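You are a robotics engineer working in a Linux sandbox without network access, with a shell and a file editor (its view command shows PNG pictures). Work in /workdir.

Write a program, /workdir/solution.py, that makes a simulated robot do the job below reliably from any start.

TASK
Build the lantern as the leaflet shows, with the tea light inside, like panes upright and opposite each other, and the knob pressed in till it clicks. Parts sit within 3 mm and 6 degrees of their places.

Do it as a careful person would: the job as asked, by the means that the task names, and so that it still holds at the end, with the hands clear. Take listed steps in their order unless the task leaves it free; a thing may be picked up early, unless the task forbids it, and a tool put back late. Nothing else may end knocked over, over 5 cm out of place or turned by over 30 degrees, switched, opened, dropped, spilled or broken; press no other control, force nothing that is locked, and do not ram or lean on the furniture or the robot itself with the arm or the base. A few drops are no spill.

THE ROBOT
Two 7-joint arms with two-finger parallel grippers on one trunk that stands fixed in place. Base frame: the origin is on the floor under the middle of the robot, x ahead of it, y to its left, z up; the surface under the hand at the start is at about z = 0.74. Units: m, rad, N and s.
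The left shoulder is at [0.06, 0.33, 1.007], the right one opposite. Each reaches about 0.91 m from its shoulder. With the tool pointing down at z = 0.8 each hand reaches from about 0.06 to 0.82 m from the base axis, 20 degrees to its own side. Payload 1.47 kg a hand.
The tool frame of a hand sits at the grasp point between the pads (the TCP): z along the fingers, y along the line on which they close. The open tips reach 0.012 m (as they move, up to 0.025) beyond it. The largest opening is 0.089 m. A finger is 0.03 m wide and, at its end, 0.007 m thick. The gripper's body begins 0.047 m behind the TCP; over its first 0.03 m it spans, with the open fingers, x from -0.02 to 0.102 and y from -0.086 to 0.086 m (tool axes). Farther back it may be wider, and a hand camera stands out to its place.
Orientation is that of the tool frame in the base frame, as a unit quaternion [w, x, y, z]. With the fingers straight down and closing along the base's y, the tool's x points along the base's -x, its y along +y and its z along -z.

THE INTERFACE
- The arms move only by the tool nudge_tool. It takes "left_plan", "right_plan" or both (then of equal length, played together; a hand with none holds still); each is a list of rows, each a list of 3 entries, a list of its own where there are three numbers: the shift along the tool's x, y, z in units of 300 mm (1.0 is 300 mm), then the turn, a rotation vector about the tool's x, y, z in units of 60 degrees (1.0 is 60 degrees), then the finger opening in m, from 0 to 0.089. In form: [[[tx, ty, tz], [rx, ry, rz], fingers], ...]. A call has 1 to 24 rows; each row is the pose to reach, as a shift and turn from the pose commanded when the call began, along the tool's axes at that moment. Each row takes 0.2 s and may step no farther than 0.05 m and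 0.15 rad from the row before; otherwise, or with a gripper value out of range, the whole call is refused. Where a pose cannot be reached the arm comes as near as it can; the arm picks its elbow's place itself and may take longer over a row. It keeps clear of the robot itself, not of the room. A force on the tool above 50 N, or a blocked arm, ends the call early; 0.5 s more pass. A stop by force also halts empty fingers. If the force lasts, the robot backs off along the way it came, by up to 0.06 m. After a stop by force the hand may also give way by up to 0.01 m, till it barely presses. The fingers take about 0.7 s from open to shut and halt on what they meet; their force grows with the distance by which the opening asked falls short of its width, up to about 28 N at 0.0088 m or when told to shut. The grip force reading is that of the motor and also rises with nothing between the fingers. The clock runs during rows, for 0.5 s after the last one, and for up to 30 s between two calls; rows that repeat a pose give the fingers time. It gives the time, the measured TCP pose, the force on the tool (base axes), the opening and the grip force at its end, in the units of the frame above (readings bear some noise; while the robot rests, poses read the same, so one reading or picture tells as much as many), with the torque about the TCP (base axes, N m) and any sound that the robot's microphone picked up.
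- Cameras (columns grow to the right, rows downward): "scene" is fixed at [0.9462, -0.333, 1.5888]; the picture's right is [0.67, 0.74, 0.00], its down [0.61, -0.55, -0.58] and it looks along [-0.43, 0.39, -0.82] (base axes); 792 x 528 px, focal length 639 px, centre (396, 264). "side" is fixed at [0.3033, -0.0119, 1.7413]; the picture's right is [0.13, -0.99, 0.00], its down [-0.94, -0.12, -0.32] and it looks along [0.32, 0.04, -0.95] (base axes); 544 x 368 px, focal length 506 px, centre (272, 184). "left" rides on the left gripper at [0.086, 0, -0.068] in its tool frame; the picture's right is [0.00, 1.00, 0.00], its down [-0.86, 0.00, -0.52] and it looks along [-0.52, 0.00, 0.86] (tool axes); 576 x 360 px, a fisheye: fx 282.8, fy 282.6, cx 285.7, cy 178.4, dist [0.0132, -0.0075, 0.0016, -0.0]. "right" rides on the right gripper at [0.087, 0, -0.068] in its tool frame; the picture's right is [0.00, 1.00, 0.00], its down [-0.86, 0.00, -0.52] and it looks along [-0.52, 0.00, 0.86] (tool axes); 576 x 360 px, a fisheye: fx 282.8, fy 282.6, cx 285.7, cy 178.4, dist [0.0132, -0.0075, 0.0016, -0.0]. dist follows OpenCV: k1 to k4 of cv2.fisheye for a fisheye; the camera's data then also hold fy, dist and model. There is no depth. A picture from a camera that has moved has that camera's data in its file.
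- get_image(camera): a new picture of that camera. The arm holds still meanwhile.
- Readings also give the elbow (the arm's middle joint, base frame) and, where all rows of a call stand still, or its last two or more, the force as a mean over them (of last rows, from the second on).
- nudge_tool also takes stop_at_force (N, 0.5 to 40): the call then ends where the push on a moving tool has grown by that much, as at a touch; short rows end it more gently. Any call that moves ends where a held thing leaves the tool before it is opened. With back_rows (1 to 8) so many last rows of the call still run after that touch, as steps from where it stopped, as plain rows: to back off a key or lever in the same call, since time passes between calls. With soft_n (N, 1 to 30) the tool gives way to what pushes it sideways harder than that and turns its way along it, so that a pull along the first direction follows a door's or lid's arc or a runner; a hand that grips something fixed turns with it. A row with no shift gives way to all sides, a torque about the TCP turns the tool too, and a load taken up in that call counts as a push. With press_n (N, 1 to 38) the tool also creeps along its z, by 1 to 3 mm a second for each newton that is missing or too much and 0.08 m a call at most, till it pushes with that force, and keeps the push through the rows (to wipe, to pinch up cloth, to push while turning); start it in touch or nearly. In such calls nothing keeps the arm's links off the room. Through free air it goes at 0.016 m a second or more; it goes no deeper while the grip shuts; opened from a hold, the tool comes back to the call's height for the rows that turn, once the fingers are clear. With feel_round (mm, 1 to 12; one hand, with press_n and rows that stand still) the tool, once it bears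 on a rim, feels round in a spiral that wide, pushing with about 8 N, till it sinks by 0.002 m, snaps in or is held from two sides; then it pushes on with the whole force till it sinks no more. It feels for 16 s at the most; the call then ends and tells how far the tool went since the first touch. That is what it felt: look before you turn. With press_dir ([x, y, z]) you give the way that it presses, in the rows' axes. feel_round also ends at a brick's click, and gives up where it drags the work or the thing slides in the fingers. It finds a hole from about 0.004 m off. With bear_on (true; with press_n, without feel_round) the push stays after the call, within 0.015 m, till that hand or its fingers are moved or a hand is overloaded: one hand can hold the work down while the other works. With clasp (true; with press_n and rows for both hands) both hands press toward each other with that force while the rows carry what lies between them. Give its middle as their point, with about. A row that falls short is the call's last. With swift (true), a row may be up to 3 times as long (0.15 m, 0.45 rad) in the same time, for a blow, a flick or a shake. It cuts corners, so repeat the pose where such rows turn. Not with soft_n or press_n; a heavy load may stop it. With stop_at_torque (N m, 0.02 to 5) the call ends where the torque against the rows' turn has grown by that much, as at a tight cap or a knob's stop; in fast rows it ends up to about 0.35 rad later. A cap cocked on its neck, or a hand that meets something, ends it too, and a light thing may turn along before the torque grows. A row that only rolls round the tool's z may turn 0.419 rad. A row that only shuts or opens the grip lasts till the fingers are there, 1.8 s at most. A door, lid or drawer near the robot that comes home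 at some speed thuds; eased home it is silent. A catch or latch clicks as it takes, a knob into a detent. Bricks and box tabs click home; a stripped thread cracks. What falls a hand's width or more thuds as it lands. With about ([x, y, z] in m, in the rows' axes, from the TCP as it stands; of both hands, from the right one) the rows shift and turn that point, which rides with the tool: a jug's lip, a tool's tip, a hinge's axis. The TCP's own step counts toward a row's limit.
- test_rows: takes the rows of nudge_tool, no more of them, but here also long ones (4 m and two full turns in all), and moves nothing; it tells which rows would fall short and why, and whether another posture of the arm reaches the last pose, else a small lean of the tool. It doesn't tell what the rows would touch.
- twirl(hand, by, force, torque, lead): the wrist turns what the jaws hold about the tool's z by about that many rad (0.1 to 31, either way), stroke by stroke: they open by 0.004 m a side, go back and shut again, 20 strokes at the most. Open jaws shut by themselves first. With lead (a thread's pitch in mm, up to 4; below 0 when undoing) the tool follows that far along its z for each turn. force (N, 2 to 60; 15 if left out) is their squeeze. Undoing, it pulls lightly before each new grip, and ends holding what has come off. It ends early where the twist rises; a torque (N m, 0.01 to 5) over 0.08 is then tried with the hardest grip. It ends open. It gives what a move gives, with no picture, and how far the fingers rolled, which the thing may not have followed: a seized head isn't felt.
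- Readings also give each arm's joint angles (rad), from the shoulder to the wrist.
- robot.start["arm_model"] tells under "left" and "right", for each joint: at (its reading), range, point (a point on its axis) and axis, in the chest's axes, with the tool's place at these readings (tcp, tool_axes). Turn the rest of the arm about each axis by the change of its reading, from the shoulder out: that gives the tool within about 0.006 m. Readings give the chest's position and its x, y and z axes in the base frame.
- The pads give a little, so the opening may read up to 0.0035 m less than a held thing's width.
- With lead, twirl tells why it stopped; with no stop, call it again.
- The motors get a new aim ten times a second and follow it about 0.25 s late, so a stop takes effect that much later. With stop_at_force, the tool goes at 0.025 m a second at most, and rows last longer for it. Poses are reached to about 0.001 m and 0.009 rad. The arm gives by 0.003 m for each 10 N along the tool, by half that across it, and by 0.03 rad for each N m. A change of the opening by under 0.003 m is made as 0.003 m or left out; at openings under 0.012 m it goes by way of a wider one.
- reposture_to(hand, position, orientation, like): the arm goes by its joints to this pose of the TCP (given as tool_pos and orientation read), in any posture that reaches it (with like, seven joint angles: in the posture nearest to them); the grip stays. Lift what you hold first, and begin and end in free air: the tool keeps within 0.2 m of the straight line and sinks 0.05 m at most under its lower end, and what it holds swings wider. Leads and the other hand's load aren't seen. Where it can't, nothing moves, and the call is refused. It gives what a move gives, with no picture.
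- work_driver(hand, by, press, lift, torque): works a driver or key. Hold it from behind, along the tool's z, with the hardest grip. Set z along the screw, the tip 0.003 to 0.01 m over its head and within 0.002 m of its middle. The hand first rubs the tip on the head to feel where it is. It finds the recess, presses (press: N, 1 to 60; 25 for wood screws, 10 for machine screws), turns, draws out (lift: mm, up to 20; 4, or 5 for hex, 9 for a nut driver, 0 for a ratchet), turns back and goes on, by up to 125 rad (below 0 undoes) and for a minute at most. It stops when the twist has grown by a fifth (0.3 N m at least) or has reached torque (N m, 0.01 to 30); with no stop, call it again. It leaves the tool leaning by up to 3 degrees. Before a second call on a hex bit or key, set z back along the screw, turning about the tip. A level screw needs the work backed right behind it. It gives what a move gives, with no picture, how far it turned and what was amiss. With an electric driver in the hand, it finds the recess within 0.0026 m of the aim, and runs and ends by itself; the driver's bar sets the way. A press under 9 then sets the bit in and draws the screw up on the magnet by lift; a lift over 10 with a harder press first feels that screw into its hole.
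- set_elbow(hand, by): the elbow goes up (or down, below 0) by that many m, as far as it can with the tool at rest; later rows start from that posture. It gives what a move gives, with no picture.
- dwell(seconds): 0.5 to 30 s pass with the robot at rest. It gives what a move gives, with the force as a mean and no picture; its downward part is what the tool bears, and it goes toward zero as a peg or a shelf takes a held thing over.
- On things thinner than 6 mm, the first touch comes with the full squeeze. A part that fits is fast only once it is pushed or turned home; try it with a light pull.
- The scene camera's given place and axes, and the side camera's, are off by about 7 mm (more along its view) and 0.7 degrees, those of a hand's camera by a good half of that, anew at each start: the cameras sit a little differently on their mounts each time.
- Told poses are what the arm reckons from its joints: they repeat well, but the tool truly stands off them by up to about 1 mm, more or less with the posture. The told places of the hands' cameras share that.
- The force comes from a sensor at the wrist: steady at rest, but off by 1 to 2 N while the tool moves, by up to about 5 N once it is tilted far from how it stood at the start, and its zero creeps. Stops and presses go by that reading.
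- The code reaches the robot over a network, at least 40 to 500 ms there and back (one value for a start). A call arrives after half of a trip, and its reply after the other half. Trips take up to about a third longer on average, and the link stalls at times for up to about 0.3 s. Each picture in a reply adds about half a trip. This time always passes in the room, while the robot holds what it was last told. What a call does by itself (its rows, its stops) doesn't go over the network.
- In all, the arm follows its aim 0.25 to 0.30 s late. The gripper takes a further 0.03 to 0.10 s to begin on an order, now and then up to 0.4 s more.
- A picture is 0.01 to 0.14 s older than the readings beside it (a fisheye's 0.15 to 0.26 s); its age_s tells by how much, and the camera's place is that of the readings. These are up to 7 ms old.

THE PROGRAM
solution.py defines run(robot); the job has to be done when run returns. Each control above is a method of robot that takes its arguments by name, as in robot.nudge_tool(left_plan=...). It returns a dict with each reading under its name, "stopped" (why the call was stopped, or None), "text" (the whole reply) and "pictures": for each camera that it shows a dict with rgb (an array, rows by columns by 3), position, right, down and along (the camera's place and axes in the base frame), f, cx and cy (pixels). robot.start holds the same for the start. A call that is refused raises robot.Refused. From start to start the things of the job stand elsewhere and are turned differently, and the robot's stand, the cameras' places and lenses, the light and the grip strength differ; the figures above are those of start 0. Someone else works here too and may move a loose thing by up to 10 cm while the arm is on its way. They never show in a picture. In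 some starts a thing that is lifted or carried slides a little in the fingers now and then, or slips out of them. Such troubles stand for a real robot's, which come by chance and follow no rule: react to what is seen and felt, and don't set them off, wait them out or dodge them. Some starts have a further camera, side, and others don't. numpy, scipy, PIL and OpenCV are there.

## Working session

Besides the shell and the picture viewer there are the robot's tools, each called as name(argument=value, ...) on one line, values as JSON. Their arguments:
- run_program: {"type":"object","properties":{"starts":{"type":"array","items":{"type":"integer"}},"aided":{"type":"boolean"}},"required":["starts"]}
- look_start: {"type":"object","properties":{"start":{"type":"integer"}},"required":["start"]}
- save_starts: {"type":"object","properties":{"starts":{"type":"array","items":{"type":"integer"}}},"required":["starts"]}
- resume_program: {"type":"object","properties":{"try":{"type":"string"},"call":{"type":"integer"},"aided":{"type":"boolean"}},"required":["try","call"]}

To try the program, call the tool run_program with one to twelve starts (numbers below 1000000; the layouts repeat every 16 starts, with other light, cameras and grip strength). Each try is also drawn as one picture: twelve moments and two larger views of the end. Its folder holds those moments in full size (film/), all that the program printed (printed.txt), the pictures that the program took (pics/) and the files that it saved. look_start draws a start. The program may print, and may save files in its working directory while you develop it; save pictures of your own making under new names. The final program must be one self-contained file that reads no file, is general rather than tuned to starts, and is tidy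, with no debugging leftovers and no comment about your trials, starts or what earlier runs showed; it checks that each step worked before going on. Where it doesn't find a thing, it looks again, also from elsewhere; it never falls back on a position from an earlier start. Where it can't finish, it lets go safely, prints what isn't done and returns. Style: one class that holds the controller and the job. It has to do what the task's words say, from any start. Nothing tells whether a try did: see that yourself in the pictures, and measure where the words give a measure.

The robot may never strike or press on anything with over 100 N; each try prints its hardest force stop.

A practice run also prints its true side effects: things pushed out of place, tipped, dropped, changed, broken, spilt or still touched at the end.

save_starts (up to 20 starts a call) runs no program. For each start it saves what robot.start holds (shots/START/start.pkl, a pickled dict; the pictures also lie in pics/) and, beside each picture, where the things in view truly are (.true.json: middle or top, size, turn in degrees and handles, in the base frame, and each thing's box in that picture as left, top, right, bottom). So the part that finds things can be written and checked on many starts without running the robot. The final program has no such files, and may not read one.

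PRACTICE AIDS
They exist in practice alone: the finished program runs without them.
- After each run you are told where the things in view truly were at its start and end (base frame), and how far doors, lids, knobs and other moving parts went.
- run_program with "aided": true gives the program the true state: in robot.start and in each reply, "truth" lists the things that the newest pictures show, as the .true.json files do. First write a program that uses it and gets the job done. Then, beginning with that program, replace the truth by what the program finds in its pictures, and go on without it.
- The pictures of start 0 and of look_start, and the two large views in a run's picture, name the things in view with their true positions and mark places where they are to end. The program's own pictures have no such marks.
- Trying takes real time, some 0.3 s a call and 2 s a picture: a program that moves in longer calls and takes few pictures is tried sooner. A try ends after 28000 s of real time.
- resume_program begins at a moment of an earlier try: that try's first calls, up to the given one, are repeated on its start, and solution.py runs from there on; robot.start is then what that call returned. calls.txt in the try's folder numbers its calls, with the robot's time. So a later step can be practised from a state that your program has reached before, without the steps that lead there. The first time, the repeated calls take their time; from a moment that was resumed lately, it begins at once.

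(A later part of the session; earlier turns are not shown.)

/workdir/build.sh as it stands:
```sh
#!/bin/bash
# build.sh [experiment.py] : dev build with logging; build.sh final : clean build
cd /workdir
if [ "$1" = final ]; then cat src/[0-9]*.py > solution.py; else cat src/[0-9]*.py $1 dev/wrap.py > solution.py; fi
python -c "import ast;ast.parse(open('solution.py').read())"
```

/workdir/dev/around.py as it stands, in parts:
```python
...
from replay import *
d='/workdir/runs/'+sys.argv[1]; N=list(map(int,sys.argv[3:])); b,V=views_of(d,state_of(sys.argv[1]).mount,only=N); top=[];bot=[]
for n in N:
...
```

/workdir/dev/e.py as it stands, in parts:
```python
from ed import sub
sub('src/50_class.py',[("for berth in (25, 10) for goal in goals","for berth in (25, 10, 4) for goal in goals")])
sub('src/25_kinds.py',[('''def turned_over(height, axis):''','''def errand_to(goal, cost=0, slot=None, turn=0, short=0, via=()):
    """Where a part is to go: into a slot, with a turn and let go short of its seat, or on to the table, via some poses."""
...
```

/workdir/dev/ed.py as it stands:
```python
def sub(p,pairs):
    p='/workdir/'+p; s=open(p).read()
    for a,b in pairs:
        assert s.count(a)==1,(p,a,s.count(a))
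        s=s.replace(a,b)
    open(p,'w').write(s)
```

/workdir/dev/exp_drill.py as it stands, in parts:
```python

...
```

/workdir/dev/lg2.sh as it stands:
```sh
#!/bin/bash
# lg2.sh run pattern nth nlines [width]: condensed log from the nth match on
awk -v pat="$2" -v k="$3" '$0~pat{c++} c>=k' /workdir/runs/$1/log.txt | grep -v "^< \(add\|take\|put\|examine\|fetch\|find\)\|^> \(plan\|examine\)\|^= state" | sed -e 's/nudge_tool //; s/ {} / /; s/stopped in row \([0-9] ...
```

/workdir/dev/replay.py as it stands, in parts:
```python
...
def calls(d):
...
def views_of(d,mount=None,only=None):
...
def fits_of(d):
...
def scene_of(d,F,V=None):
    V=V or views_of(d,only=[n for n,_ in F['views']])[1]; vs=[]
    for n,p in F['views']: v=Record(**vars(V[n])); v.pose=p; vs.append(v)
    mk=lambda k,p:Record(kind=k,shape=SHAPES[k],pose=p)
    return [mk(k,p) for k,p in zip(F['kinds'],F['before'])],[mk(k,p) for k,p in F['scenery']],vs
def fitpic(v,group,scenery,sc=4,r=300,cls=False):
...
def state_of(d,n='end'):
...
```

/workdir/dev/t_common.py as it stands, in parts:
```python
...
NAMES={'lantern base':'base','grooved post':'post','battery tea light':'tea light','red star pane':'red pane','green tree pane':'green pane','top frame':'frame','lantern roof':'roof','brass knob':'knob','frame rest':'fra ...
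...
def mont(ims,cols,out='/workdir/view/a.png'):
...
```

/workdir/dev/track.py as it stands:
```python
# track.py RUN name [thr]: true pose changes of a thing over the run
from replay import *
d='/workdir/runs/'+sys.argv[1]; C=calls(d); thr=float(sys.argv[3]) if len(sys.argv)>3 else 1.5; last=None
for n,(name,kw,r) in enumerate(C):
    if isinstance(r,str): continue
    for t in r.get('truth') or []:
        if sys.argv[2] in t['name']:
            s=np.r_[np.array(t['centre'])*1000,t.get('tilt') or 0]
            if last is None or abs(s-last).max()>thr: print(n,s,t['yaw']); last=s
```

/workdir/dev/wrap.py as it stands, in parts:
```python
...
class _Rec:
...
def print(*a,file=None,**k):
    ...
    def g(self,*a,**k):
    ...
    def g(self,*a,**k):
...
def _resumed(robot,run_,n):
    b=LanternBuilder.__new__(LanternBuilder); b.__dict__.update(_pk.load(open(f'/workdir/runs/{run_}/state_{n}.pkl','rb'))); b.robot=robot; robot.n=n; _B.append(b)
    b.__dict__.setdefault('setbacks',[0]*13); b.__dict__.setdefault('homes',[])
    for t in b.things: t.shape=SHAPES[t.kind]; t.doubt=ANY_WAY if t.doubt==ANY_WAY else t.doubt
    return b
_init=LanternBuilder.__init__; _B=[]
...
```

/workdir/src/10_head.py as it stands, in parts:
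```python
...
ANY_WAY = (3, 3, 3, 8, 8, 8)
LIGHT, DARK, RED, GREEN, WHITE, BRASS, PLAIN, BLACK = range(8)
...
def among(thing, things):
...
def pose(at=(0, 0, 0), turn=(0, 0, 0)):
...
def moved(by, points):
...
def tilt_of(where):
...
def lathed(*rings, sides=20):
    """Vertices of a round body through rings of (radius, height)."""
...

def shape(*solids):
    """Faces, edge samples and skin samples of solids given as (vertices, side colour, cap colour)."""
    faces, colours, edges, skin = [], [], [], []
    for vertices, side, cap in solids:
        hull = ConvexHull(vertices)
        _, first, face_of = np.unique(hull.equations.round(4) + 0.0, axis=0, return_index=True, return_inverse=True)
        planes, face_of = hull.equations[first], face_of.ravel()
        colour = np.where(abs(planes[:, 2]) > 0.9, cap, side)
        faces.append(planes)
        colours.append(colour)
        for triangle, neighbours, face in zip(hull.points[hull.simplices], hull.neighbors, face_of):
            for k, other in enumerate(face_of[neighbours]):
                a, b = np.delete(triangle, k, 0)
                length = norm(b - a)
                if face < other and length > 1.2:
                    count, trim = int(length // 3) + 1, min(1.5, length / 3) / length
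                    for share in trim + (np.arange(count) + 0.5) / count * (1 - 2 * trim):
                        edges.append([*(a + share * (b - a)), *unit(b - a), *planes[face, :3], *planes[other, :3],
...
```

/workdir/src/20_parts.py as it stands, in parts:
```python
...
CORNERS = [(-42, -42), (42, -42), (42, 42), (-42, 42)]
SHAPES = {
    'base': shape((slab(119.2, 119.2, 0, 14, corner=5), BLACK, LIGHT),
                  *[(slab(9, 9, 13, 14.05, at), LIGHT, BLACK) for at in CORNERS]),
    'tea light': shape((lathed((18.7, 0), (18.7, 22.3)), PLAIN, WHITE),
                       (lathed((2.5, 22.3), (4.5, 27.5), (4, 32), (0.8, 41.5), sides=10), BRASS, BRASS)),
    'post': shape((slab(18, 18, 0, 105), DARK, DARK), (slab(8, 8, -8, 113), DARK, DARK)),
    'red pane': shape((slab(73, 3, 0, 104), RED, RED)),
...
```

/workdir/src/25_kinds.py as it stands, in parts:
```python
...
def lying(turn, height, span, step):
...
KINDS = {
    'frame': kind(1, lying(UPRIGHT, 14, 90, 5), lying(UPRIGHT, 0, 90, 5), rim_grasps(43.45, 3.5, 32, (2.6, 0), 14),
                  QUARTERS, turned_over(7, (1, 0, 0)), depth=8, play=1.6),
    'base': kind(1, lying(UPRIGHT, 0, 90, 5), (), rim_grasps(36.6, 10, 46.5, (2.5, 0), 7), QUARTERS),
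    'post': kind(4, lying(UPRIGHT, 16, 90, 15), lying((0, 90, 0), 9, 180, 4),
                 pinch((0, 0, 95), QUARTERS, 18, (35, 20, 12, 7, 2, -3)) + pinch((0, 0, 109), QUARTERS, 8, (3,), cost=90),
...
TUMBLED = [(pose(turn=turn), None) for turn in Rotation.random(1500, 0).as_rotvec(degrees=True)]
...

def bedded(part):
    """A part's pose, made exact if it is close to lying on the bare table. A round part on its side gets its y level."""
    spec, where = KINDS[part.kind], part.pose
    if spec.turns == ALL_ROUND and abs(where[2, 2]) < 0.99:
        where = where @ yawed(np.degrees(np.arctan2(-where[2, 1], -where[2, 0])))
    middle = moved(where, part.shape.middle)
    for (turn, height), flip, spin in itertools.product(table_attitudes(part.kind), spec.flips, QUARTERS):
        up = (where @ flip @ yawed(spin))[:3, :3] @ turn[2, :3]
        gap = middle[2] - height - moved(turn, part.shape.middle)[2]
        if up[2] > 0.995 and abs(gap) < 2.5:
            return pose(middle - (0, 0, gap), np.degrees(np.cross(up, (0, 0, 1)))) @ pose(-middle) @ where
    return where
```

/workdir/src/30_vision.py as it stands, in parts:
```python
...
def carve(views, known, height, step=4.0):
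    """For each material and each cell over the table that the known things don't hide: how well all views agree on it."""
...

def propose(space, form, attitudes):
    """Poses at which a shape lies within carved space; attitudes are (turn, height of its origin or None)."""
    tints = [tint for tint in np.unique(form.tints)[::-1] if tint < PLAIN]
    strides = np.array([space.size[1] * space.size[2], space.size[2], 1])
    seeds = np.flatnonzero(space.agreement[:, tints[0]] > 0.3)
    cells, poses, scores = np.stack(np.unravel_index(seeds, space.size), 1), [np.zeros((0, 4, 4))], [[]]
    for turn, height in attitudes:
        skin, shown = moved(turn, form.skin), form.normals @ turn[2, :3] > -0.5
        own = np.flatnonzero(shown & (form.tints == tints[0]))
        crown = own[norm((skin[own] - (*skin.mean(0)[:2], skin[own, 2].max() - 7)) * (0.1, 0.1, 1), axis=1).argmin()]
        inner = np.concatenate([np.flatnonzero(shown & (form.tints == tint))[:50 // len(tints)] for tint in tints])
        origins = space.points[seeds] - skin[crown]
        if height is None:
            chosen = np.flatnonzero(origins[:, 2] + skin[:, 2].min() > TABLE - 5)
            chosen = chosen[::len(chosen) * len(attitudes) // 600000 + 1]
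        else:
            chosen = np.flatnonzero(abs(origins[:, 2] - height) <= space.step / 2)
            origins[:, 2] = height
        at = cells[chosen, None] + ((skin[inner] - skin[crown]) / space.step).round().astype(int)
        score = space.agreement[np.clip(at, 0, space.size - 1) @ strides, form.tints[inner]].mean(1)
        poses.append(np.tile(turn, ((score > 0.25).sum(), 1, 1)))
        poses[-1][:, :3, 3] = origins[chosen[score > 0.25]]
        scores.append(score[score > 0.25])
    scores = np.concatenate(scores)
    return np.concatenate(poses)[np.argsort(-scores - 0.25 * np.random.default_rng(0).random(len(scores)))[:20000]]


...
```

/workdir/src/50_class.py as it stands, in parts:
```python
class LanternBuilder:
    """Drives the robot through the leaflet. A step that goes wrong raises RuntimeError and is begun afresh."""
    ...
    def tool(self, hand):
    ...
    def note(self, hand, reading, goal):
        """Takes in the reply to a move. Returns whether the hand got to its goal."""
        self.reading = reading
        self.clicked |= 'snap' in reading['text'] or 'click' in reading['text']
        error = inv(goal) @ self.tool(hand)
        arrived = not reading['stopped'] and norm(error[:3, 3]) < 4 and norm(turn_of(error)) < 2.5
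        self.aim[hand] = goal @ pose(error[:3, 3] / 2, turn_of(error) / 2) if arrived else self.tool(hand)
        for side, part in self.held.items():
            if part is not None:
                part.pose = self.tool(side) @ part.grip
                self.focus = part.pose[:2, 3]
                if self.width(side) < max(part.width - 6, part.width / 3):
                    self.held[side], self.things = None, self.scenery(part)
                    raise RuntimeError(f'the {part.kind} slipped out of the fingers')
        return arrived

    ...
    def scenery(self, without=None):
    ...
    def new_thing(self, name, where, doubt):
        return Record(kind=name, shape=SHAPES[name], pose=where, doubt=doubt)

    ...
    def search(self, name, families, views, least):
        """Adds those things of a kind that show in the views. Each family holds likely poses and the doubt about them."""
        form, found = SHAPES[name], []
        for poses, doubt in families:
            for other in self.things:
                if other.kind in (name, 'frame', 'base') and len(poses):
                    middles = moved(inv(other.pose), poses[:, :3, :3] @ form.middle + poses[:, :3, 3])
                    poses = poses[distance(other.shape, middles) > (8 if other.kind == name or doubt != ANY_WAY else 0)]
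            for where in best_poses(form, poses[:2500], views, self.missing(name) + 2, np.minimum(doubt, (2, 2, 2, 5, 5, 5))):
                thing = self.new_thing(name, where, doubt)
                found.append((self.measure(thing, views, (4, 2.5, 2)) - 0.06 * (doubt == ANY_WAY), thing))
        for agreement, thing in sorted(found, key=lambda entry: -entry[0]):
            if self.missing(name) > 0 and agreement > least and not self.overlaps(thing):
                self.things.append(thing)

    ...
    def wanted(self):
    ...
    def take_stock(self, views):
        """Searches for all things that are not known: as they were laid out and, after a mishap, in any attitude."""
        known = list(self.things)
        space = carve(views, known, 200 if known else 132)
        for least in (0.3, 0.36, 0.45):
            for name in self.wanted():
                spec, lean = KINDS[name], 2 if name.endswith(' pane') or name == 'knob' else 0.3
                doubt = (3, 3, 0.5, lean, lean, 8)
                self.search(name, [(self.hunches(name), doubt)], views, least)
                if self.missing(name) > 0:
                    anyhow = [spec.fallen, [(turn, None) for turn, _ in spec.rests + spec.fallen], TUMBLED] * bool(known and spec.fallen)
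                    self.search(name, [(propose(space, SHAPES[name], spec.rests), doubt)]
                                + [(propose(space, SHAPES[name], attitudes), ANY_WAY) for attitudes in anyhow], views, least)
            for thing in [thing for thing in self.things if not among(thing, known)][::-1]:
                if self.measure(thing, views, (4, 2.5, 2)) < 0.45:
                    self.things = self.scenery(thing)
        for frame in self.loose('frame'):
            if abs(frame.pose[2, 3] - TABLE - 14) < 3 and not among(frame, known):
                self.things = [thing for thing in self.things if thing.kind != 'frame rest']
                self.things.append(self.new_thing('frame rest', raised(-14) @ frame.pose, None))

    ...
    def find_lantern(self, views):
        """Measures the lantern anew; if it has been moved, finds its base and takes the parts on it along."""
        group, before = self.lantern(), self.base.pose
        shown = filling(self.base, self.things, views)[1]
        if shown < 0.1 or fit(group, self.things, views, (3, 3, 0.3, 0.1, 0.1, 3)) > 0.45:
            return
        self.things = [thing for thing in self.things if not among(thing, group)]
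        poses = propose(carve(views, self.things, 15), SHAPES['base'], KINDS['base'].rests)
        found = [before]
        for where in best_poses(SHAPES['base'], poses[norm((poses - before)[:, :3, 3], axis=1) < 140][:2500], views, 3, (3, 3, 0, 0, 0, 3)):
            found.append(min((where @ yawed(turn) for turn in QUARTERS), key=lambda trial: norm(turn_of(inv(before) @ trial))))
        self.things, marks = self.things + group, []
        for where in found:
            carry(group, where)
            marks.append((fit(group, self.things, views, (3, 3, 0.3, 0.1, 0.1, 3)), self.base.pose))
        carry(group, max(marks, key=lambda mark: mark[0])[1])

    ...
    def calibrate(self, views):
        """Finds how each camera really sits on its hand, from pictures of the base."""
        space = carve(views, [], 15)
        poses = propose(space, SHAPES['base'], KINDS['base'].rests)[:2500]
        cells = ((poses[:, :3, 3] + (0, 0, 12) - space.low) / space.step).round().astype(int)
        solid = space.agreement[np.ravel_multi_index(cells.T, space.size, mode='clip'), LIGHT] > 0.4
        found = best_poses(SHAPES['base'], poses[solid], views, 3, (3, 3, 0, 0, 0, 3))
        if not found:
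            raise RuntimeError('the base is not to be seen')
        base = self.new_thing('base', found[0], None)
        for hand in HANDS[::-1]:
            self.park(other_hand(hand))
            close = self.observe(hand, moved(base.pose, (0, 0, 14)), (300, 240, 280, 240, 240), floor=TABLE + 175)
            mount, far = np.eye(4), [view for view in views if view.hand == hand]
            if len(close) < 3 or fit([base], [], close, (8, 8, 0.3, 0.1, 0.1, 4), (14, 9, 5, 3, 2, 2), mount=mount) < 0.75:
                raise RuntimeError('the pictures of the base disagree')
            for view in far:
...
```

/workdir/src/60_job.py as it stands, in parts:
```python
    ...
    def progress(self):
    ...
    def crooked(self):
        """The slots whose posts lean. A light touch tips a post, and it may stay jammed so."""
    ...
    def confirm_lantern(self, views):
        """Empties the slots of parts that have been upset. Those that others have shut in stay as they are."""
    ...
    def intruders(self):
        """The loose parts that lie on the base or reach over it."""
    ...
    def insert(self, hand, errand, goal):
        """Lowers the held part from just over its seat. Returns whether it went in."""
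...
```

View /workdir/view/a.png

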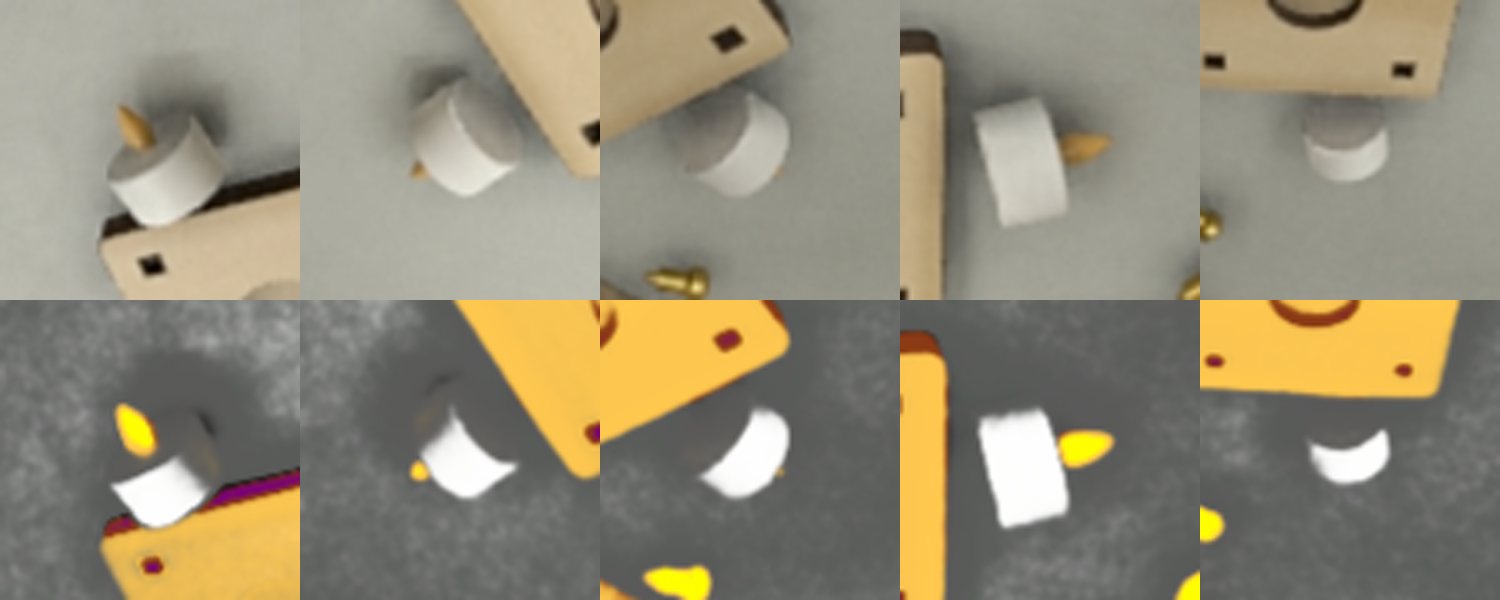

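```bash
cd /workdir/dev && python - <<'E'
from ed import sub
sub('src/10_head.py',[
('''def shape(*solids):
    """Faces, edge samples and skin samples of solids given as (vertices, side colour, cap colour)."""''',
'''def shape(*solids, up=(0, 0, 1)):
    """Faces, edge samples and skin samples of solids given as (vertices, side colour, cap colour).

    White stands out from the table only on faces that look up.
    """'''),
("""        colour = np.where(abs(planes[:, 2]) > 0.9, cap, side)
""","""        colour = np.where(abs(planes[:, 2]) > 0.9, cap, side)
        colour[(colour == WHITE) & (planes[:, :3] @ up < 0.5)] = PLAIN
""")])
sub('src/20_parts.py',[
("""SHAPES = {""","""TEA_LIGHTS = [shape((lathed((18.7, 0), (18.7, 22.3)), WHITE, WHITE),
                    (lathed((2.5, 22.3), (4.5, 27.5), (4, 32), (0.8, 41.5), sides=10), BRASS, BRASS),
                    up=pose(turn=(0, tilt, 0))[2, :3]) for tilt in range(0, 181, 45)]
SHAPES = {"""),
("""    'tea light': shape((lathed((18.7, 0), (18.7, 22.3)), PLAIN, WHITE),
                       (lathed((2.5, 22.3), (4.5, 27.5), (4, 32), (0.8, 41.5), sides=10), BRASS, BRASS)),
""","    'tea light': TEA_LIGHTS[0],\n")])
s=open('/workdir/src/20_parts.py').read()
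open('/workdir/src/20_parts.py','w').write(s+'''

def shape_of(name, where):
    """The shape of a thing in a pose. A tilted tea light is taken to have tipped about its own y."""
    return TEA_LIGHTS[round(tilt_of(where) / 45)] if name == 'tea light' else SHAPES[name]
''')
sub('src/25_kinds.py',[
("def bedded(part):",'''def mishaps(name):
    """Families of attitudes in which a part may be found after a fall: on the table, or on other things at any height."""
    spec = KINDS[name]
    if name == 'tea light':
        return [spec.fallen[:24], spec.fallen[24:]] + [
            [(turn, None) for turn, _ in lying((0, tilt, 0), 0, 360, 15)] for tilt in (15, 45, 90, 135)]
    return [spec.fallen, [(turn, None) for turn, _ in spec.rests + spec.fallen], TUMBLED] if spec.fallen else []


def bedded(part):''')])
sub('src/30_vision.py',[
("""def propose(space, form, attitudes):
    \"\"\"Poses at which a shape lies within carved space; attitudes are (turn, height of its origin or None).\"\"\"
    tints = [tint for tint in np.unique(form.tints)[::-1] if tint < PLAIN]
""","""def propose(space, name, attitudes):
    \"\"\"Poses at which a thing lies within carved space; attitudes are (turn, height of its origin or None).\"\"\"
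    form = shape_of(name, attitudes[0][0])
    tints = sorted(set(form.tints[form.tints < PLAIN]), key=lambda tint: -(form.skin[form.tints == tint] @ attitudes[0][0][2, :3]).max())
""")])
sub('src/50_class.py',[
("return Record(kind=name, shape=SHAPES[name], pose=where, doubt=doubt)","return Record(kind=name, shape=shape_of(name, where), pose=where, doubt=doubt)"),
("""                part.pose = self.tool(side) @ part.grip
                self.focus = part.pose[:2, 3]
""","""                part.pose = self.tool(side) @ part.grip
                part.shape, self.focus = shape_of(part.kind, part.pose), part.pose[:2, 3]
"""),
("""        form, found = SHAPES[name], []
        for poses, doubt in families:
            for other in self.things:
                if other.kind in (name, 'frame', 'base') and len(poses):
""","""        found = []
        for poses, doubt in [family for family in families if len(family[0])]:
            form = shape_of(name, poses[0])
            for other in self.things:
                if other.kind in (name, 'frame', 'base') and len(poses):
"""),
("""                    anyhow = [spec.fallen, [(turn, None) for turn, _ in spec.rests + spec.fallen], TUMBLED] * bool(known and spec.fallen)
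                    self.search(name, [(propose(space, SHAPES[name], spec.rests), doubt)]
                                + [(propose(space, SHAPES[name], attitudes), ANY_WAY) for attitudes in anyhow], views, least)
""","""                    self.search(name, [(propose(space, name, KINDS[name].rests), doubt)]
                                + [(propose(space, name, attitudes), ANY_WAY) for attitudes in mishaps(name) if known], views, least)
"""),
("spec, lean = KINDS[name], 2 if","lean = 2 if"),
("propose(carve(views, self.things, 15), SHAPES['base'],","propose(carve(views, self.things, 15), 'base',"),
("propose(space, SHAPES['base'], KINDS","propose(space, 'base', KINDS"),
])
sub('dev/replay.py',[("    for t in b.things: t.shape=SHAPES[t.kind]\n","    for t in b.things: t.shape=shape_of(t.kind,t.pose); t.doubt=ANY_WAY if t.doubt==ANY_WAY else t.doubt\n"),
("mk=lambda k,p:Record(kind=k,shape=SHAPES[k],pose=p)","mk=lambda k,p:Record(kind=k,shape=shape_of(k,p),pose=p)")])
sub('dev/wrap.py',[("t.shape=SHAPES[t.kind]; t.doubt","t.shape=shape_of(t.kind,t.pose); t.doubt")])
E
cat > restock.py <<'E'
# restock.py RUN kind n n n ... : take_stock offline on recorded views, with the things known at that time
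from replay import *
import t_common
d='/workdir/runs/'+sys.argv[1]; kind=sys.argv[2]; N=list(map(int,sys.argv[3:])); b=state_of(sys.argv[1]); V=views_of(d,b.mount,only=N)[1]; vs=[V[n] for n in N]
f=[f for f in fits_of(d) if f['n']==N[-1] and f['kinds'][0]=='base'][0]; g,sc,_=scene_of(d,f,V)
b.things=g+sc; b.base=g[0]
for t in b.things: t.doubt=ANY_WAY
for s in b.slots: s.part=None
for t in g[1:]: min([s for s in b.slots if s.kind==t.kind],key=lambda s:norm((b.base.pose@s.pose-t.pose)[:3,3])).part=t
INV={v:k for k,v in NAMES.items()}; T=[t for t in vs[-1].truth if t['name']==INV[kind]]
print('wanted',b.wanted(),'truth',[(t['centre'],t['tilt'],t['yaw']) for t in T])
_m=LanternBuilder.measure; seen=set()
def m(self,t,views,*a,**k):
    q=_m(self,t,views,*a,**k); key=(round(q,2),tuple(moved(t.pose,t.shape.middle).round()))
    if key not in seen and q>0.15: print(f'  {t.kind} q={q:.2f}',moved(t.pose,t.shape.middle),f'tilt {tilt_of(t.pose):.0f}',t.pose[:3,2])
    seen.add(key); return q
LanternBuilder.measure=m
known=list(b.things); t0=time.time(); b.take_stock(vs); print('time',round(time.time()-t0,1))
new=[t for t in b.things if not among(t,known)]
for t in new: print('FOUND',t.kind,moved(t.pose,t.shape.middle),round(tilt_of(t.pose)),'bedded',moved(bedded(t),t.shape.middle),round(tilt_of(bedded(t))))
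if new: mont([fitpic(v,new[:1],b.scenery(new[0]),4,150) for v in vs],5)
E
python restock.py 025_start81 "tea light" 62 64 66 68 70
```

```text
wanted ['tea light'] truth [([0.513, 0.183, 0.758], 90, 179.0)]
  tea light q=0.78 [513.88 181.72 758.52] tilt 91 [ 0.04  1.   -0.02]
  tea light q=0.58 [512.76 163.37 758.14] tilt 90 [-0.01 -1.   -0.  ]
  tea light q=0.33 [502.02 172.55 760.65] tilt 87 [-0.99 -0.15  0.06]
  tea light q=0.25 [507.64 170.2  752.81] tilt 134 [-0.63 -0.34 -0.7 ]
  tea light q=0.27 [846.62 168.93 760.27] tilt 124 [ 0.48  0.68 -0.56]
  tea light q=0.30 [841.12 171.89 759.86] tilt 121 [ 0.24  0.83 -0.51]
  tea light q=0.80 [513.79 182.38 758.44] tilt 90 [0.03 1.   0.  ]
  tea light q=0.59 [512.9  163.23 758.3 ] tilt 90 [-0.01 -1.    0.  ]
  tea light q=0.36 [858.33   1.75 805.99] tilt 97 [ 0.97 -0.2  -0.12]
  tea light q=0.21 [852.98 125.4  898.03] tilt 130 [ 0.3  -0.7  -0.65]
  tea light q=0.17 [855.47 -49.22 801.41] tilt 129 [ 0.74 -0.27 -0.62]
  tea light q=0.78 [513.85 181.74 758.49] tilt 91 [ 0.04  1.   -0.02]
time 7.9
FOUND tea light [513.91 181.51 758.51] 92 bedded [513.91 181.51 759.  ] 90
```

```bash
cd /workdir && cat >> dev/exp_drill.py <<'E'
_adv=LanternBuilder.advance
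def _ad(self):
    if self.setbacks[self.progress()]>5: self.finished=True; return
    _adv(self)
LanternBuilder.advance=_ad
E
./build.sh dev/exp_drill.py; cd dev; python - <<'E'
from replay import *
d='/workdir/runs/025_start88'; b=state_of('025_start88'); C=calls(d); N=[n for n,c in enumerate(C) if c[0]=='get_image'][-2:]
V=views_of(d,b.mount,only=N)[1]; b.confirm_lantern([V[n] for n in N]); print(b.progress(),b.crooked(),b.intruders())
E
cd ..; for r in 80 88 89; do grep -h "DROP\|Setback\|^< plan\|^placed" runs/025_start$r/log.txt | cut -c1-70 | tr '\n' ';'; echo; done
```

```text
2 [] []
< plan 0.8s ('left', 1, 38, 345, 0, 0, 0);Setback: the tea light is not where it was seen.;< plan 0.8s ('right', 1, 38, 0, 0, 0, 0);placed tea light [-0.2 -0.  -0.4];< plan 1.7s ('left', 1, 18, 0, 0, 0, 0);DROP ('post', 2, 10);Setback: the post slipped out of the fingers.;< plan 1.1s ('left', 72, 18, 0, 0, 0, 90);placed post [ 0.1 -0.6  0.2];
< plan 0.8s ('left', 1, 38, 345, 0, 0, 0);DROP ('tea light', 5, 13);Setback: the tea light slipped out of the fingers.;placed tea light [ 0.2 -0.6 -0.1];< plan 1.7s ('left', 1, 18, 0, 0, 0, 0);placed post [-0.1  0.5 -0.2];
< plan 1.2s ('left', 146, 38, 0, 0, 15, 15);DROP ('tea light', 3, 11);Setback: the tea light slipped out of the fingers.;Setback: the post is not where it was seen.;Setback: the tea light is not where it was seen.;< plan 1.0s ('left', 135, 38, 75, 0, 15, 15);placed tea light [-0.5 -0.2 -0.6];< plan 1.5s ('left', 1, 18, 0, 0, 1, 0);Setback: the post slipped out of the fingers.;< plan 1.1s ('left', 70, 18, 0, 0, 0, 90);placed post [-0.1  0.1  0.2];
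```

run_program(starts=[81,82], aided=true)

```text
start 81: the program ran to its end; ended at 1230 s after 456 calls; force stops 0; side effects: none; picture: runs/026_start81/film.png
truly, at the start (base frame, m): lantern base middle [0.512, 0.087, 0.747], turned -13.0 degrees; grooved post middle [0.678, 0.413, 0.808], turned 85.0 degrees; grooved post middle [0.674, 0.361, 0.808], turned 175.0 degrees; grooved post middle [0.669, 0.309, 0.808], turned 85.0 degrees; grooved post middle [0.665, 0.257, 0.808], turned 175.0 degrees; battery tea light middle [0.446, 0.269, 0.76], turned 112.0 degrees; red star pane middle [0.707, 0.071, 0.797], turned 1.0 degrees; green tree pane middle [0.709, -0.029, 0.797], turned 1.0 degrees; red star pane middle [0.708, 0.021, 0.797], turned 1.0 degrees; green tree pane middle [0.71, -0.079, 0.797], turned 1.0 degrees; top frame middle [0.47, 0.463, 0.757], turned -86.0 degrees; lantern roof middle [0.619, -0.177, 0.76], turned -176.0 degrees; brass knob middle [0.605, 0.238, 0.747], turned -53.0 degrees; post block middle [0.67, 0.309, 0.748], turned -95.0 degrees; frame rest middle [0.47, 0.463, 0.747], turned -86.0 degrees; pane block middle [0.709, -0.002, 0.751], turned -89.0 degrees
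truly, at the end (base frame, m): lantern base middle [0.512, 0.088, 0.747], turned -13.0 degrees; grooved post middle [0.474, 0.141, 0.807], turned -104.0 degrees; grooved post middle [0.543, 0.037, 0.806], turned 72.0 degrees; grooved post middle [0.454, 0.058, 0.807], turned -14.0 degrees; grooved post middle [0.563, 0.119, 0.806], turned 166.0 degrees; battery tea light middle [0.511, 0.088, 0.766], turned 115.0 degrees; red star pane middle [0.554, 0.078, 0.806], turned 77.0 degrees; green tree pane middle [0.509, 0.087, 0.791], turned 75.0 degrees; red star pane middle [0.464, 0.099, 0.806], turned 76.0 degrees; green tree pane middle [0.71, -0.079, 0.797], turned 1.0 degrees; top frame middle [0.47, 0.463, 0.757], turned -86.0 degrees; lantern roof middle [0.619, -0.177, 0.76], turned -176.0 degrees; brass knob middle [0.603, 0.236, 0.747], turned -113.0 degrees; frame rest middle [0.47, 0.463, 0.747], turned -86.0 degrees
Setback: the post slipped out of the fingers.
Setback: the post slipped out of the fingers.
Setback: the red pane slipped out of the fingers.
Setback: the red pane is not where it was seen.
Setback: the red pane is not where it was seen.
Setback: the green pane could not be grasped as it lay.
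Setback: the green pane could not be grasped as it lay.
Setback: the green pane could not be grasped as it lay.
Not done: red pane, green pane, green pane, frame, roof, knob, click of the knob.
real 1218 cpu 233

start 82: the program ran to its end; ended at 1029 s after 335 calls; force stops 0; side effects: none; picture: runs/026_start82/film.png
truly, at the start (base frame, m): lantern base middle [0.623, 0.004, 0.747], turned 92.0 degrees; grooved post middle [0.667, 0.377, 0.808], turned 76.0 degrees; grooved post middle [0.654, 0.327, 0.808], turned 166.0 degrees; grooved post middle [0.641, 0.276, 0.808], turned 76.0 degrees; grooved post middle [0.629, 0.226, 0.808], turned 166.0 degrees; battery tea light middle [0.472, 0.459, 0.76], turned -10.0 degrees; red star pane middle [0.555, -0.145, 0.797], turned 22.0 degrees; green tree pane middle [0.592, -0.238, 0.797], turned 22.0 degrees; red star pane middle [0.574, -0.192, 0.797], turned 22.0 degrees; green tree pane middle [0.61, -0.285, 0.797], turned 22.0 degrees; top frame middle [0.446, 0.289, 0.757], turned -96.0 degrees; lantern roof middle [0.422, -0.139, 0.76], turned -7.0 degrees; brass knob middle [0.546, 0.21, 0.747], turned -161.0 degrees; pane block middle [0.582, -0.214, 0.751], turned -68.0 degrees
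truly, at the end (base frame, m): lantern base middle [0.623, 0.004, 0.747], turned 92.0 degrees; grooved post middle [0.666, -0.037, 0.806], turned 92.0 degrees; grooved post middle [0.579, 0.045, 0.806], turned -89.0 degrees; grooved post middle [0.581, -0.039, 0.806], turned 2.0 degrees; grooved post middle [0.663, 0.047, 0.806], turned -179.0 degrees; battery tea light middle [0.623, 0.004, 0.765], turned -12.0 degrees; red star pane middle [0.63, -0.101, 0.761], turned 5.0 degrees; green tree pane middle [0.592, -0.238, 0.797], turned 22.0 degrees; red star pane middle [0.574, -0.192, 0.797], turned 22.0 degrees; green tree pane middle [0.61, -0.285, 0.797], turned 22.0 degrees; top frame middle [0.446, 0.289, 0.757], turned -96.0 degrees; lantern roof middle [0.422, -0.139, 0.76], turned -7.0 degrees; brass knob middle [0.546, 0.21, 0.747], turned -161.0 degrees; frame rest middle [0.446, 0.289, 0.747], turned -96.0 degrees
Setback: the post slipped out of the fingers.
Setback: the red pane slipped out of the fingers.
Setback: the red pane could not be grasped as it lay.
Setback: the red pane could not be grasped as it lay.
Setback: the red pane could not be grasped as it lay.
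Setback: the red pane could not be grasped as it lay.
Setback: the red pane could not be grasped as it lay.
Not done: red pane, red pane, green pane, green pane, frame, roof, knob, click of the knob.
real 1001 cpu 245
```

```bash
cd /workdir; cat > dev/story.sh <<'E'
#!/bin/bash
# story.sh RUN : one-line story of a run
awk '/^#[0-9]+ /{n=substr($1,2)} /^DROP|^Setback|^< plan|^placed|^> straighten|^> shove|^> set_down|^< insert .*False|^> take |^CRASH|^Not done|^The lantern/{print n":"$0}' /workdir/runs/$1/log.txt | sed -e "s/Setback: the //; s/< plan [0-9.]*s/P/; s/placed \([a-z ]*\) \[.*/OK \1/; s/ out of the fingers//; s/'//g; s/, /,/g; s/> take \[\(.*\)\]/take \1/; s/< insert.*False/miss/; s/is not where it was seen/NOTSEEN/; s/could not be grasped as it lay/NOGRASP/" | awk -F: '{k=$2; if(k==last){c++} else {if(NR>1)printf "%s%s; ",prev,(c>1?" x"c:""); prev=$0; last=k; c=1}} END{print prev}'
E
chmod +x dev/story.sh; dev/story.sh 026_start81; echo; dev/story.sh 026_start82
```

```text
49:P (left,1,38,285,0,0,0); 49:take tea light; 67:OK tea light; 72:P (left,1,18,0,0,0,0); 72:take post; 99:OK post; 105:P (left,1,18,0,0,0,0); 105:take post; 113:post slipped.; 138:P (left,88,18,0,0,10,80); 138:take post; 161:OK post; 166:P (left,2,18,0,0,0,0); 166:take post; 188:OK post; 193:P (left,4,18,0,0,0,0); 193:take post; 202:post slipped.; 224:P (left,121,18,0,0,30,60); 224:take post; 246:OK post; 252:P (left,28,3,0,22,1,0); 252:take red pane; 258:DROP (red pane,3,11); 283:OK red pane; 283:> straighten [post]; 298:P (left,31,3,0,22,10,10); 298:take red pane; 305:DROP (red pane,2,16); 306:red pane slipped.; 329:P (right,113,73,180,22,31,0); 329:take red pane; 370:red pane NOTSEEN.; 386:P (left,29,3,0,22,8,0); 386:take red pane; 390:red pane NOTSEEN.; 412:P (left,150,73,0,46,0,90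); 412:P (left,152,73,0,46,0,90); 412:P (left,156,73,0,72,0,90); 412:P (right,145,73,0,46,0,90); 412:P (left,139,73,0,46,0,90); 412:P (left,155,73,0,46,0,90); 412:P (left,168,73,0,46,0,90); 412:P (right,166,73,0,46,0,90); 412:P (right,141,73,0,46,0,90); 412:P (right,158,73,0,46,0,90); 412:P (right,147,73,0,46,0,90); 412:P (left,149,73,0,46,0,90); 412:P (right,157,73,0,46,0,90); 412:P (left,48,3,0,22,2,0); 412:P (left,47,3,0,22,10,10); 412:P ; 412:> shove [green pane]; 412:green pane NOGRASP.; 433:P (left,138,73,0,46,0,90); 433:P (right,146,73,0,46,0,90); 433:P (right,153,73,0,46,0,90); 433:P (left,168,73,0,72,0,90); 433:P (left,149,73,0,46,0,90); 433:P (left,170,73,0,46,0,90); 433:P (left,168,73,0,46,0,90); 433:P (left,198,73,0,72,0,90); 433:P (right,170,73,0,46,0,90); 433:P (left,137,73,0,46,0,90); 433:P (right,165,73,0,46,0,90); 433:P (right,161,73,0,46,0,90); 433:P (right,148,73,0,46,0,90); 433:P (left,41,3,0,22,2,0); 433:P (left,50,3,0,22,10,10); 433:P ; 433:> shove [green pane]; 433:green pane NOGRASP.; 455:P (left,167,73,0,72,0,90); 455:P (left,141,73,0,46,0,90); 455:P (left,135,73,0,46,0,90); 455:P (right,158,73,0,46,0,90); 455:P (left,172,73,0,46,0,90); 455:P (left,179,73,0,46,0,90); 455:P (left,154,73,0,46,0,90); 455:P (left,176,73,0,46,0,90); 455:P (right,173,73,0,72,0,90); 455:P (right,173,73,0,46,0,90); 455:P (right,143,73,0,46,0,90); 455:P (left,167,73,0,46,0,90); 455:P (right,147,73,0,46,0,90); 455:P (left,38,3,0,22,2,0); 455:P (right,59,3,0,22,20,20); 455:P ; 455:> shove [green pane]; 455:green pane NOGRASP.; 456:Not done: red pane,green pane,green pane,frame,roof,knob,click of the knob.

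51:P (left,2,38,0,0,0,0); 51:take tea light; 71:OK tea light; 77:P (left,1,18,0,0,0,0); 77:take post; 83:DROP (post,5,13); 84:post slipped.; 102:P (left,4,18,0,0,0,0); 102:take post; 127:OK post; 135:P (left,1,18,0,0,0,0); 135:take post; 157:OK post; 165:P (left,4,18,0,0,0,0); 165:take post; 185:OK post; 190:P (left,8,18,0,0,10,10); 190:take post; 214:OK post; 219:P (right,24,3,0,22,2,0); 219:take red pane; 226:DROP (red pane,7,15); 227:red pane slipped.; 250:P ; 250:P (left,139,73,0,46,0,90); 250:P (left,131,73,0,46,0,90); 250:P (left,140,73,0,46,0,90); 250:P (left,159,73,0,46,0,90); 250:P (left,165,73,0,46,0,90); 250:P (left,143,73,0,46,0,90); 250:P (left,141,73,0,46,0,90); 250:P (left,148,73,0,46,0,90); 250:P (left,158,73,0,46,0,90); 250:P (left,139,73,0,46,0,90); 250:P (left,135,73,0,46,0,90); 250:P (left,138,73,0,46,0,90); 250:P (left,132,73,0,46,0,90); 250:P (right,26,3,0,22,1,0); 250:P ; 250:> shove [red pane]; 250:red pane NOGRASP.; 271:P ; 271:P (left,142,73,0,46,0,90); 271:P (left,157,73,0,46,0,90); 271:P (left,152,73,0,46,0,90); 271:P (left,184,73,0,46,0,90); 271:P (left,176,73,0,46,0,90); 271:P (left,158,73,0,46,0,90); 271:P (left,159,73,0,46,0,90); 271:P (left,146,73,0,46,0,90); 271:P (right,161,73,180,72,0,90); 271:P (left,146,73,0,46,0,90); 271:P (left,130,73,0,46,0,90) x2; 271:P (left,146,73,0,46,0,90); 271:P (left,27,3,0,22,1,0); 271:P ; 271:> shove [red pane]; 271:red pane NOGRASP.; 292:P ; 292:P (left,159,73,0,72,0,90); 292:P (left,154,73,0,46,0,90); 292:P (left,143,73,0,46,0,90); 292:P (left,163,73,0,46,0,90); 292:P (left,181,73,0,46,0,90); 292:P (left,162,73,0,46,0,90); 292:P (left,146,73,0,46,0,90); 292:P (left,153,73,0,46,0,90); 292:P (left,147,73,0,46,0,90); 292:P (left,136,73,0,46,0,90); 292:P (left,134,73,0,46,0,90); 292:P (left,155,73,0,46,0,90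); 292:P (left,170,73,0,46,0,90); 292:P (right,37,3,180,22,1,0); 292:P ; 292:> shove [red pane]; 292:red pane NOGRASP.; 313:P ; 313:P (left,136,73,0,46,0,90); 313:P (left,132,73,0,46,0,90); 313:P (left,135,73,0,46,0,90); 313:P (left,160,73,0,46,0,90); 313:P (left,171,73,0,46,0,90) x2; 313:P (left,162,73,0,46,0,90); 313:P (left,143,73,0,46,0,90); 313:P (right,158,73,180,72,0,90); 313:P (left,136,73,0,46,0,90); 313:P (left,164,73,0,46,0,90); 313:P (left,176,73,0,46,0,90); 313:P (left,162,73,0,72,0,90); 313:P (right,40,3,0,22,10,10); 313:P ; 313:> shove [red pane]; 313:red pane NOGRASP.; 334:P ; 334:P (right,163,73,180,72,0,90); 334:P (left,181,73,0,46,0,90); 334:P (left,140,73,0,46,0,90); 334:P (left,218,73,0,46,0,90); 334:P (left,197,73,0,46,0,90); 334:P (right,167,73,180,72,0,90); 334:P (left,137,73,0,46,0,90); 334:P (right,158,73,180,72,0,90); 334:P (left,178,73,0,72,0,90); 334:P (left,176,73,0,72,0,90); 334:P (left,160,73,0,46,0,90); 334:P (left,145,73,0,46,0,90); 334:P (right,167,73,180,72,0,90); 334:P (left,44,3,180,22,1,0); 334:P ; 334:> shove [red pane]; 334:red pane NOGRASP.; 335:Not done: red pane,red pane,green pane,green pane,frame,roof,knob,click of the knob.
```

```bash
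cd /workdir && cat > dev/story.sh <<'E'
#!/bin/bash
# story.sh RUN : one-line story of a run
awk '/^#[0-9]+ /{n=substr($1,2)} /^< plan/{p=$0; sub(/< plan [0-9.]*s /,"",p); next} /^> take /{print n":"$0 p; next} /^DROP|^Setback|^placed|^> straighten|^> shove|^> set_down|^< insert .*False|^CRASH|^Not done|^The lantern/{print n":"$0}' /workdir/runs/$1/log.txt | sed -e "s/Setback: the //; s/placed \([a-z ]*\) \[.*/OK/; s/ out of the fingers//; s/'//g; s/, /,/g; s/> take \[\([a-z ]*\)\]/\1/; s/< insert.*False/miss/; s/is not where it was seen/NOTSEEN/; s/could not be grasped as it lay/NOGRASP/; s/(left,/(L/; s/(right,/(R/; s/DROP (.*/DROP/; s/> //" | awk -F: '{k=$2; if(k==last){c++} else {if(NR>1)printf "%s%s; ",prev,(c>1?" x"c:""); prev=$0; last=k; c=1}} END{print prev}'
E
dev/lg2.sh 026_start81 "> take .*post" 2 14 150; dev/lg2.sh 026_start81 "> take .*post" 5 14 150;  dev/lg2.sh 025_start89 "> take .*post" 1 14 150
```

```text
> take ['post']
#106 left n=3 p=[685.7 297. 912.4] w=33.5 F=[0.3, -0.5, -0.5] 
#107 left n=23 p=[670.8 308.9 881.4] w=33.5 F=[0.0, -0.4, -0.5] 
#108  fit post v=1 q=0.94 at [670.63 308.91 756.67] ERR [1.56 -0.23 1.17] yaw 0.3 tilt 0.2/0
 fit post v=3 q=0.89 at [670.72 308.91 756.49] ERR [1.62 -0.18 0.99] yaw 0.3 tilt 0.1/0
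#109 left n=2 p=[670.3 308.1 871.4] w=33.5 F=[0.1, -0.4, -0.3] 
#110 left n=10 {saf5} p=[670.8 308.6 841.4] w=33.5 F=[0.2, -0.4, -0.4] 
#111 left n=3 p=[670.7 308.7 841.4] w=17.9 F=[0.0, -0.3, -0.4] 
#112 left n=9 p=[670.6 308.6 886.4] w=17.9 F=[0.1, -0.2, -0.8] 
> put ['left', 'post']
#113 left n=20 p=[558.1 53.8 1043.3] w=0.0 F=[0.1, -0.5, -0.7] stopped in row 12 (left hand): the held thing left the tool; the commanded pose is now 
Setback: the post slipped out of the fingers.
> survey []
#114 left n=3 p=[558.1 54. 1043.3] w=8.1 F=[0.2, -0.3, -0.7] 
> take ['post']
#194 left n=3 p=[694.3 401. 912.8] w=33.5 F=[0.1, 0.0, -0.4] 
#195 left n=24 p=[679.1 411.9 881.5] w=33.5 F=[0.3, -0.1, -0.5] 
#196  fit post v=1 q=0.85 at [679.67 412.51 756.47] ERR [1.53 -0.43 0.97] yaw 0.5 tilt 0.2/0
 fit post v=3 q=0.89 at [679.52 412.63 756.36] ERR [1.42 -0.47 0.86] yaw -0.2 tilt 0.2/0
#197 left n=2 p=[679.1 412.8 871.1] w=33.5 F=[0.0, -0.1, -0.5] 
#198 left n=10 {saf5} p=[679. 412.3 841.7] w=33.5 F=[0.3, -0.4, -0.4] 
#199 left n=3 p=[679.1 412.3 842.1] w=17.9 F=[0.3, -0.3, -0.3] 
#200 left n=9 p=[679.1 412.2 886.7] w=17.9 F=[0.0, -0.1, -0.7] 
> put ['left', 'post']
#201 left n=24 p=[501.8 151. 931.1] w=17.9 F=[0.3, -0.2, -0.4] 
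#202 left n=7 p=[499.5 148.3 931.5] w=0.0 F=[0.1, -0.1, -0.3] stopped in row 1 (left hand): the held thing left the tool; the commanded pose is now th
Setback: the post slipped out of the fingers.
> survey []
> take ['post']
#144 left n=3 p=[675.3 156.3 911.6] w=33.9 F=[0.2, 0.1, 0.5] 
#145 left n=24 p=[683.4 172.7 943.3] w=33.9 F=[0.5, -0.1, 0.6] 
#146 left n=12 p=[688.6 167.6 879.6] w=33.9 F=[0.4, 0.2, 0.6] 
#147  fit post v=1 q=0.83 at [689.76 168.27 754.84] ERR [0.84 -0.05 -0.67] yaw 0.4 tilt 0.4/0
 fit post v=3 q=0.88 at [689.54 168.55 754.9] ERR [0.66 0.13 -0.61] yaw -0.4 tilt 0.5/0
#148 left n=2 p=[689.9 167.9 870.4] w=33.9 F=[0.2, 0.3, 0.8] 
#149 left n=11 {saf5} p=[690.1 167.7 839.4] w=33.9 F=[0.3, 0.1, 0.4] 
#150 left n=3 p=[690.1 167.7 839.6] w=17.9 F=[0.3, 0.1, 1.0] 
#151 left n=9 p=[689.4 167.8 885.1] w=17.9 F=[0.3, 0.1, 0.1] 
> put ['left', 'post']
#152 left n=11 p=[612.2 4.4 904.3] w=0.0 F=[0.6, 0.5, 0.8] stopped in row 6 (left hand): the held thing left the tool; the commanded pose is now the [
Setback: the post slipped out of the fingers.
> survey []
```

```bash
cd /workdir/dev && R=130 python around.py 026_start82 "red" 243 245 247 249; python track.py 026_start82 "base" 99 >/dev/null; python - <<'E'
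from replay import *
C=calls('/workdir/runs/026_start82')
for n in (247,249): print([t for t in C[n][2]['truth'] if 'red' in t['name'] or 'block' in t['name']])
E
```

```text
[{'name': 'red star pane', 'centre': [0.63, -0.101, 0.761], 'size': [0.073, 0.003, 0.104], 'yaw': 5.0, 'tilt': 88, 'foot_top_z': [0.754, 0.767]}, {'name': 'red star pane', 'centre': [0.574, -0.192, 0.797], 'size': [0.073, 0.003, 0.104], 'yaw': 22.0, 'tilt': 2, 'foot_top_z': [0.745, 0.849]}, {'name': 'pane block', 'centre': [0.582, -0.214, 0.751], 'size': [0.2, 0.1, 0.023], 'yaw': -68.0, 'tilt': 0, 'foot_top_z': [0.74, 0.763]}]
[{'name': 'red star pane', 'centre': [0.63, -0.101, 0.761], 'size': [0.073, 0.003, 0.104], 'yaw': 5.0, 'tilt': 88, 'foot_top_z': [0.754, 0.767]}, {'name': 'red star pane', 'centre': [0.574, -0.192, 0.797], 'size': [0.073, 0.003, 0.104], 'yaw': 22.0, 'tilt': 2, 'foot_top_z': [0.745, 0.849]}, {'name': 'pane block', 'centre': [0.582, -0.214, 0.751], 'size': [0.2, 0.1, 0.023], 'yaw': -68.0, 'tilt': 0, 'foot_top_z': [0.74, 0.763]}]Traceback (most recent call last):
  File "/workdir/dev/around.py", line 5, in <module>
    v=V[n]; c=[t for t in v.truth if sys.argv[2] in t['name']][int(os.environ.get('K',0))]; u=project(v,np.array(c['centre'])*1000); r=int(os.environ.get('R',45)); sc=300/(2*r)
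      ~^^^
KeyError: 245
```

View /workdir/view/a.png

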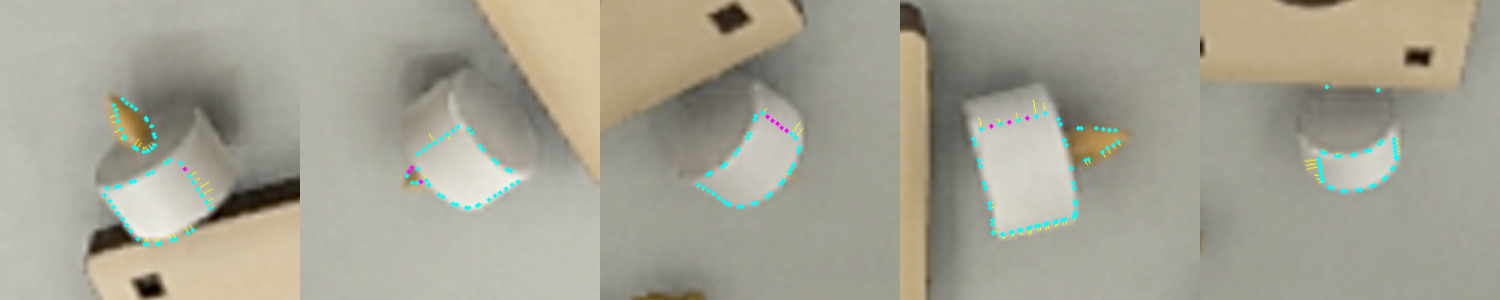

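```bash
cd /workdir/dev && sed -i 's/N=list(map(int,sys.argv\[3:\])); b,V/C=calls(d); N=[next(k for k in range(int(n),9999) if C[k][0]=="get_image") for n in sys.argv[3:]]; del C; b,V/' around.py && R=130 python around.py 026_start82 "red" 243 245 247 249
```

```text
(no output)
```

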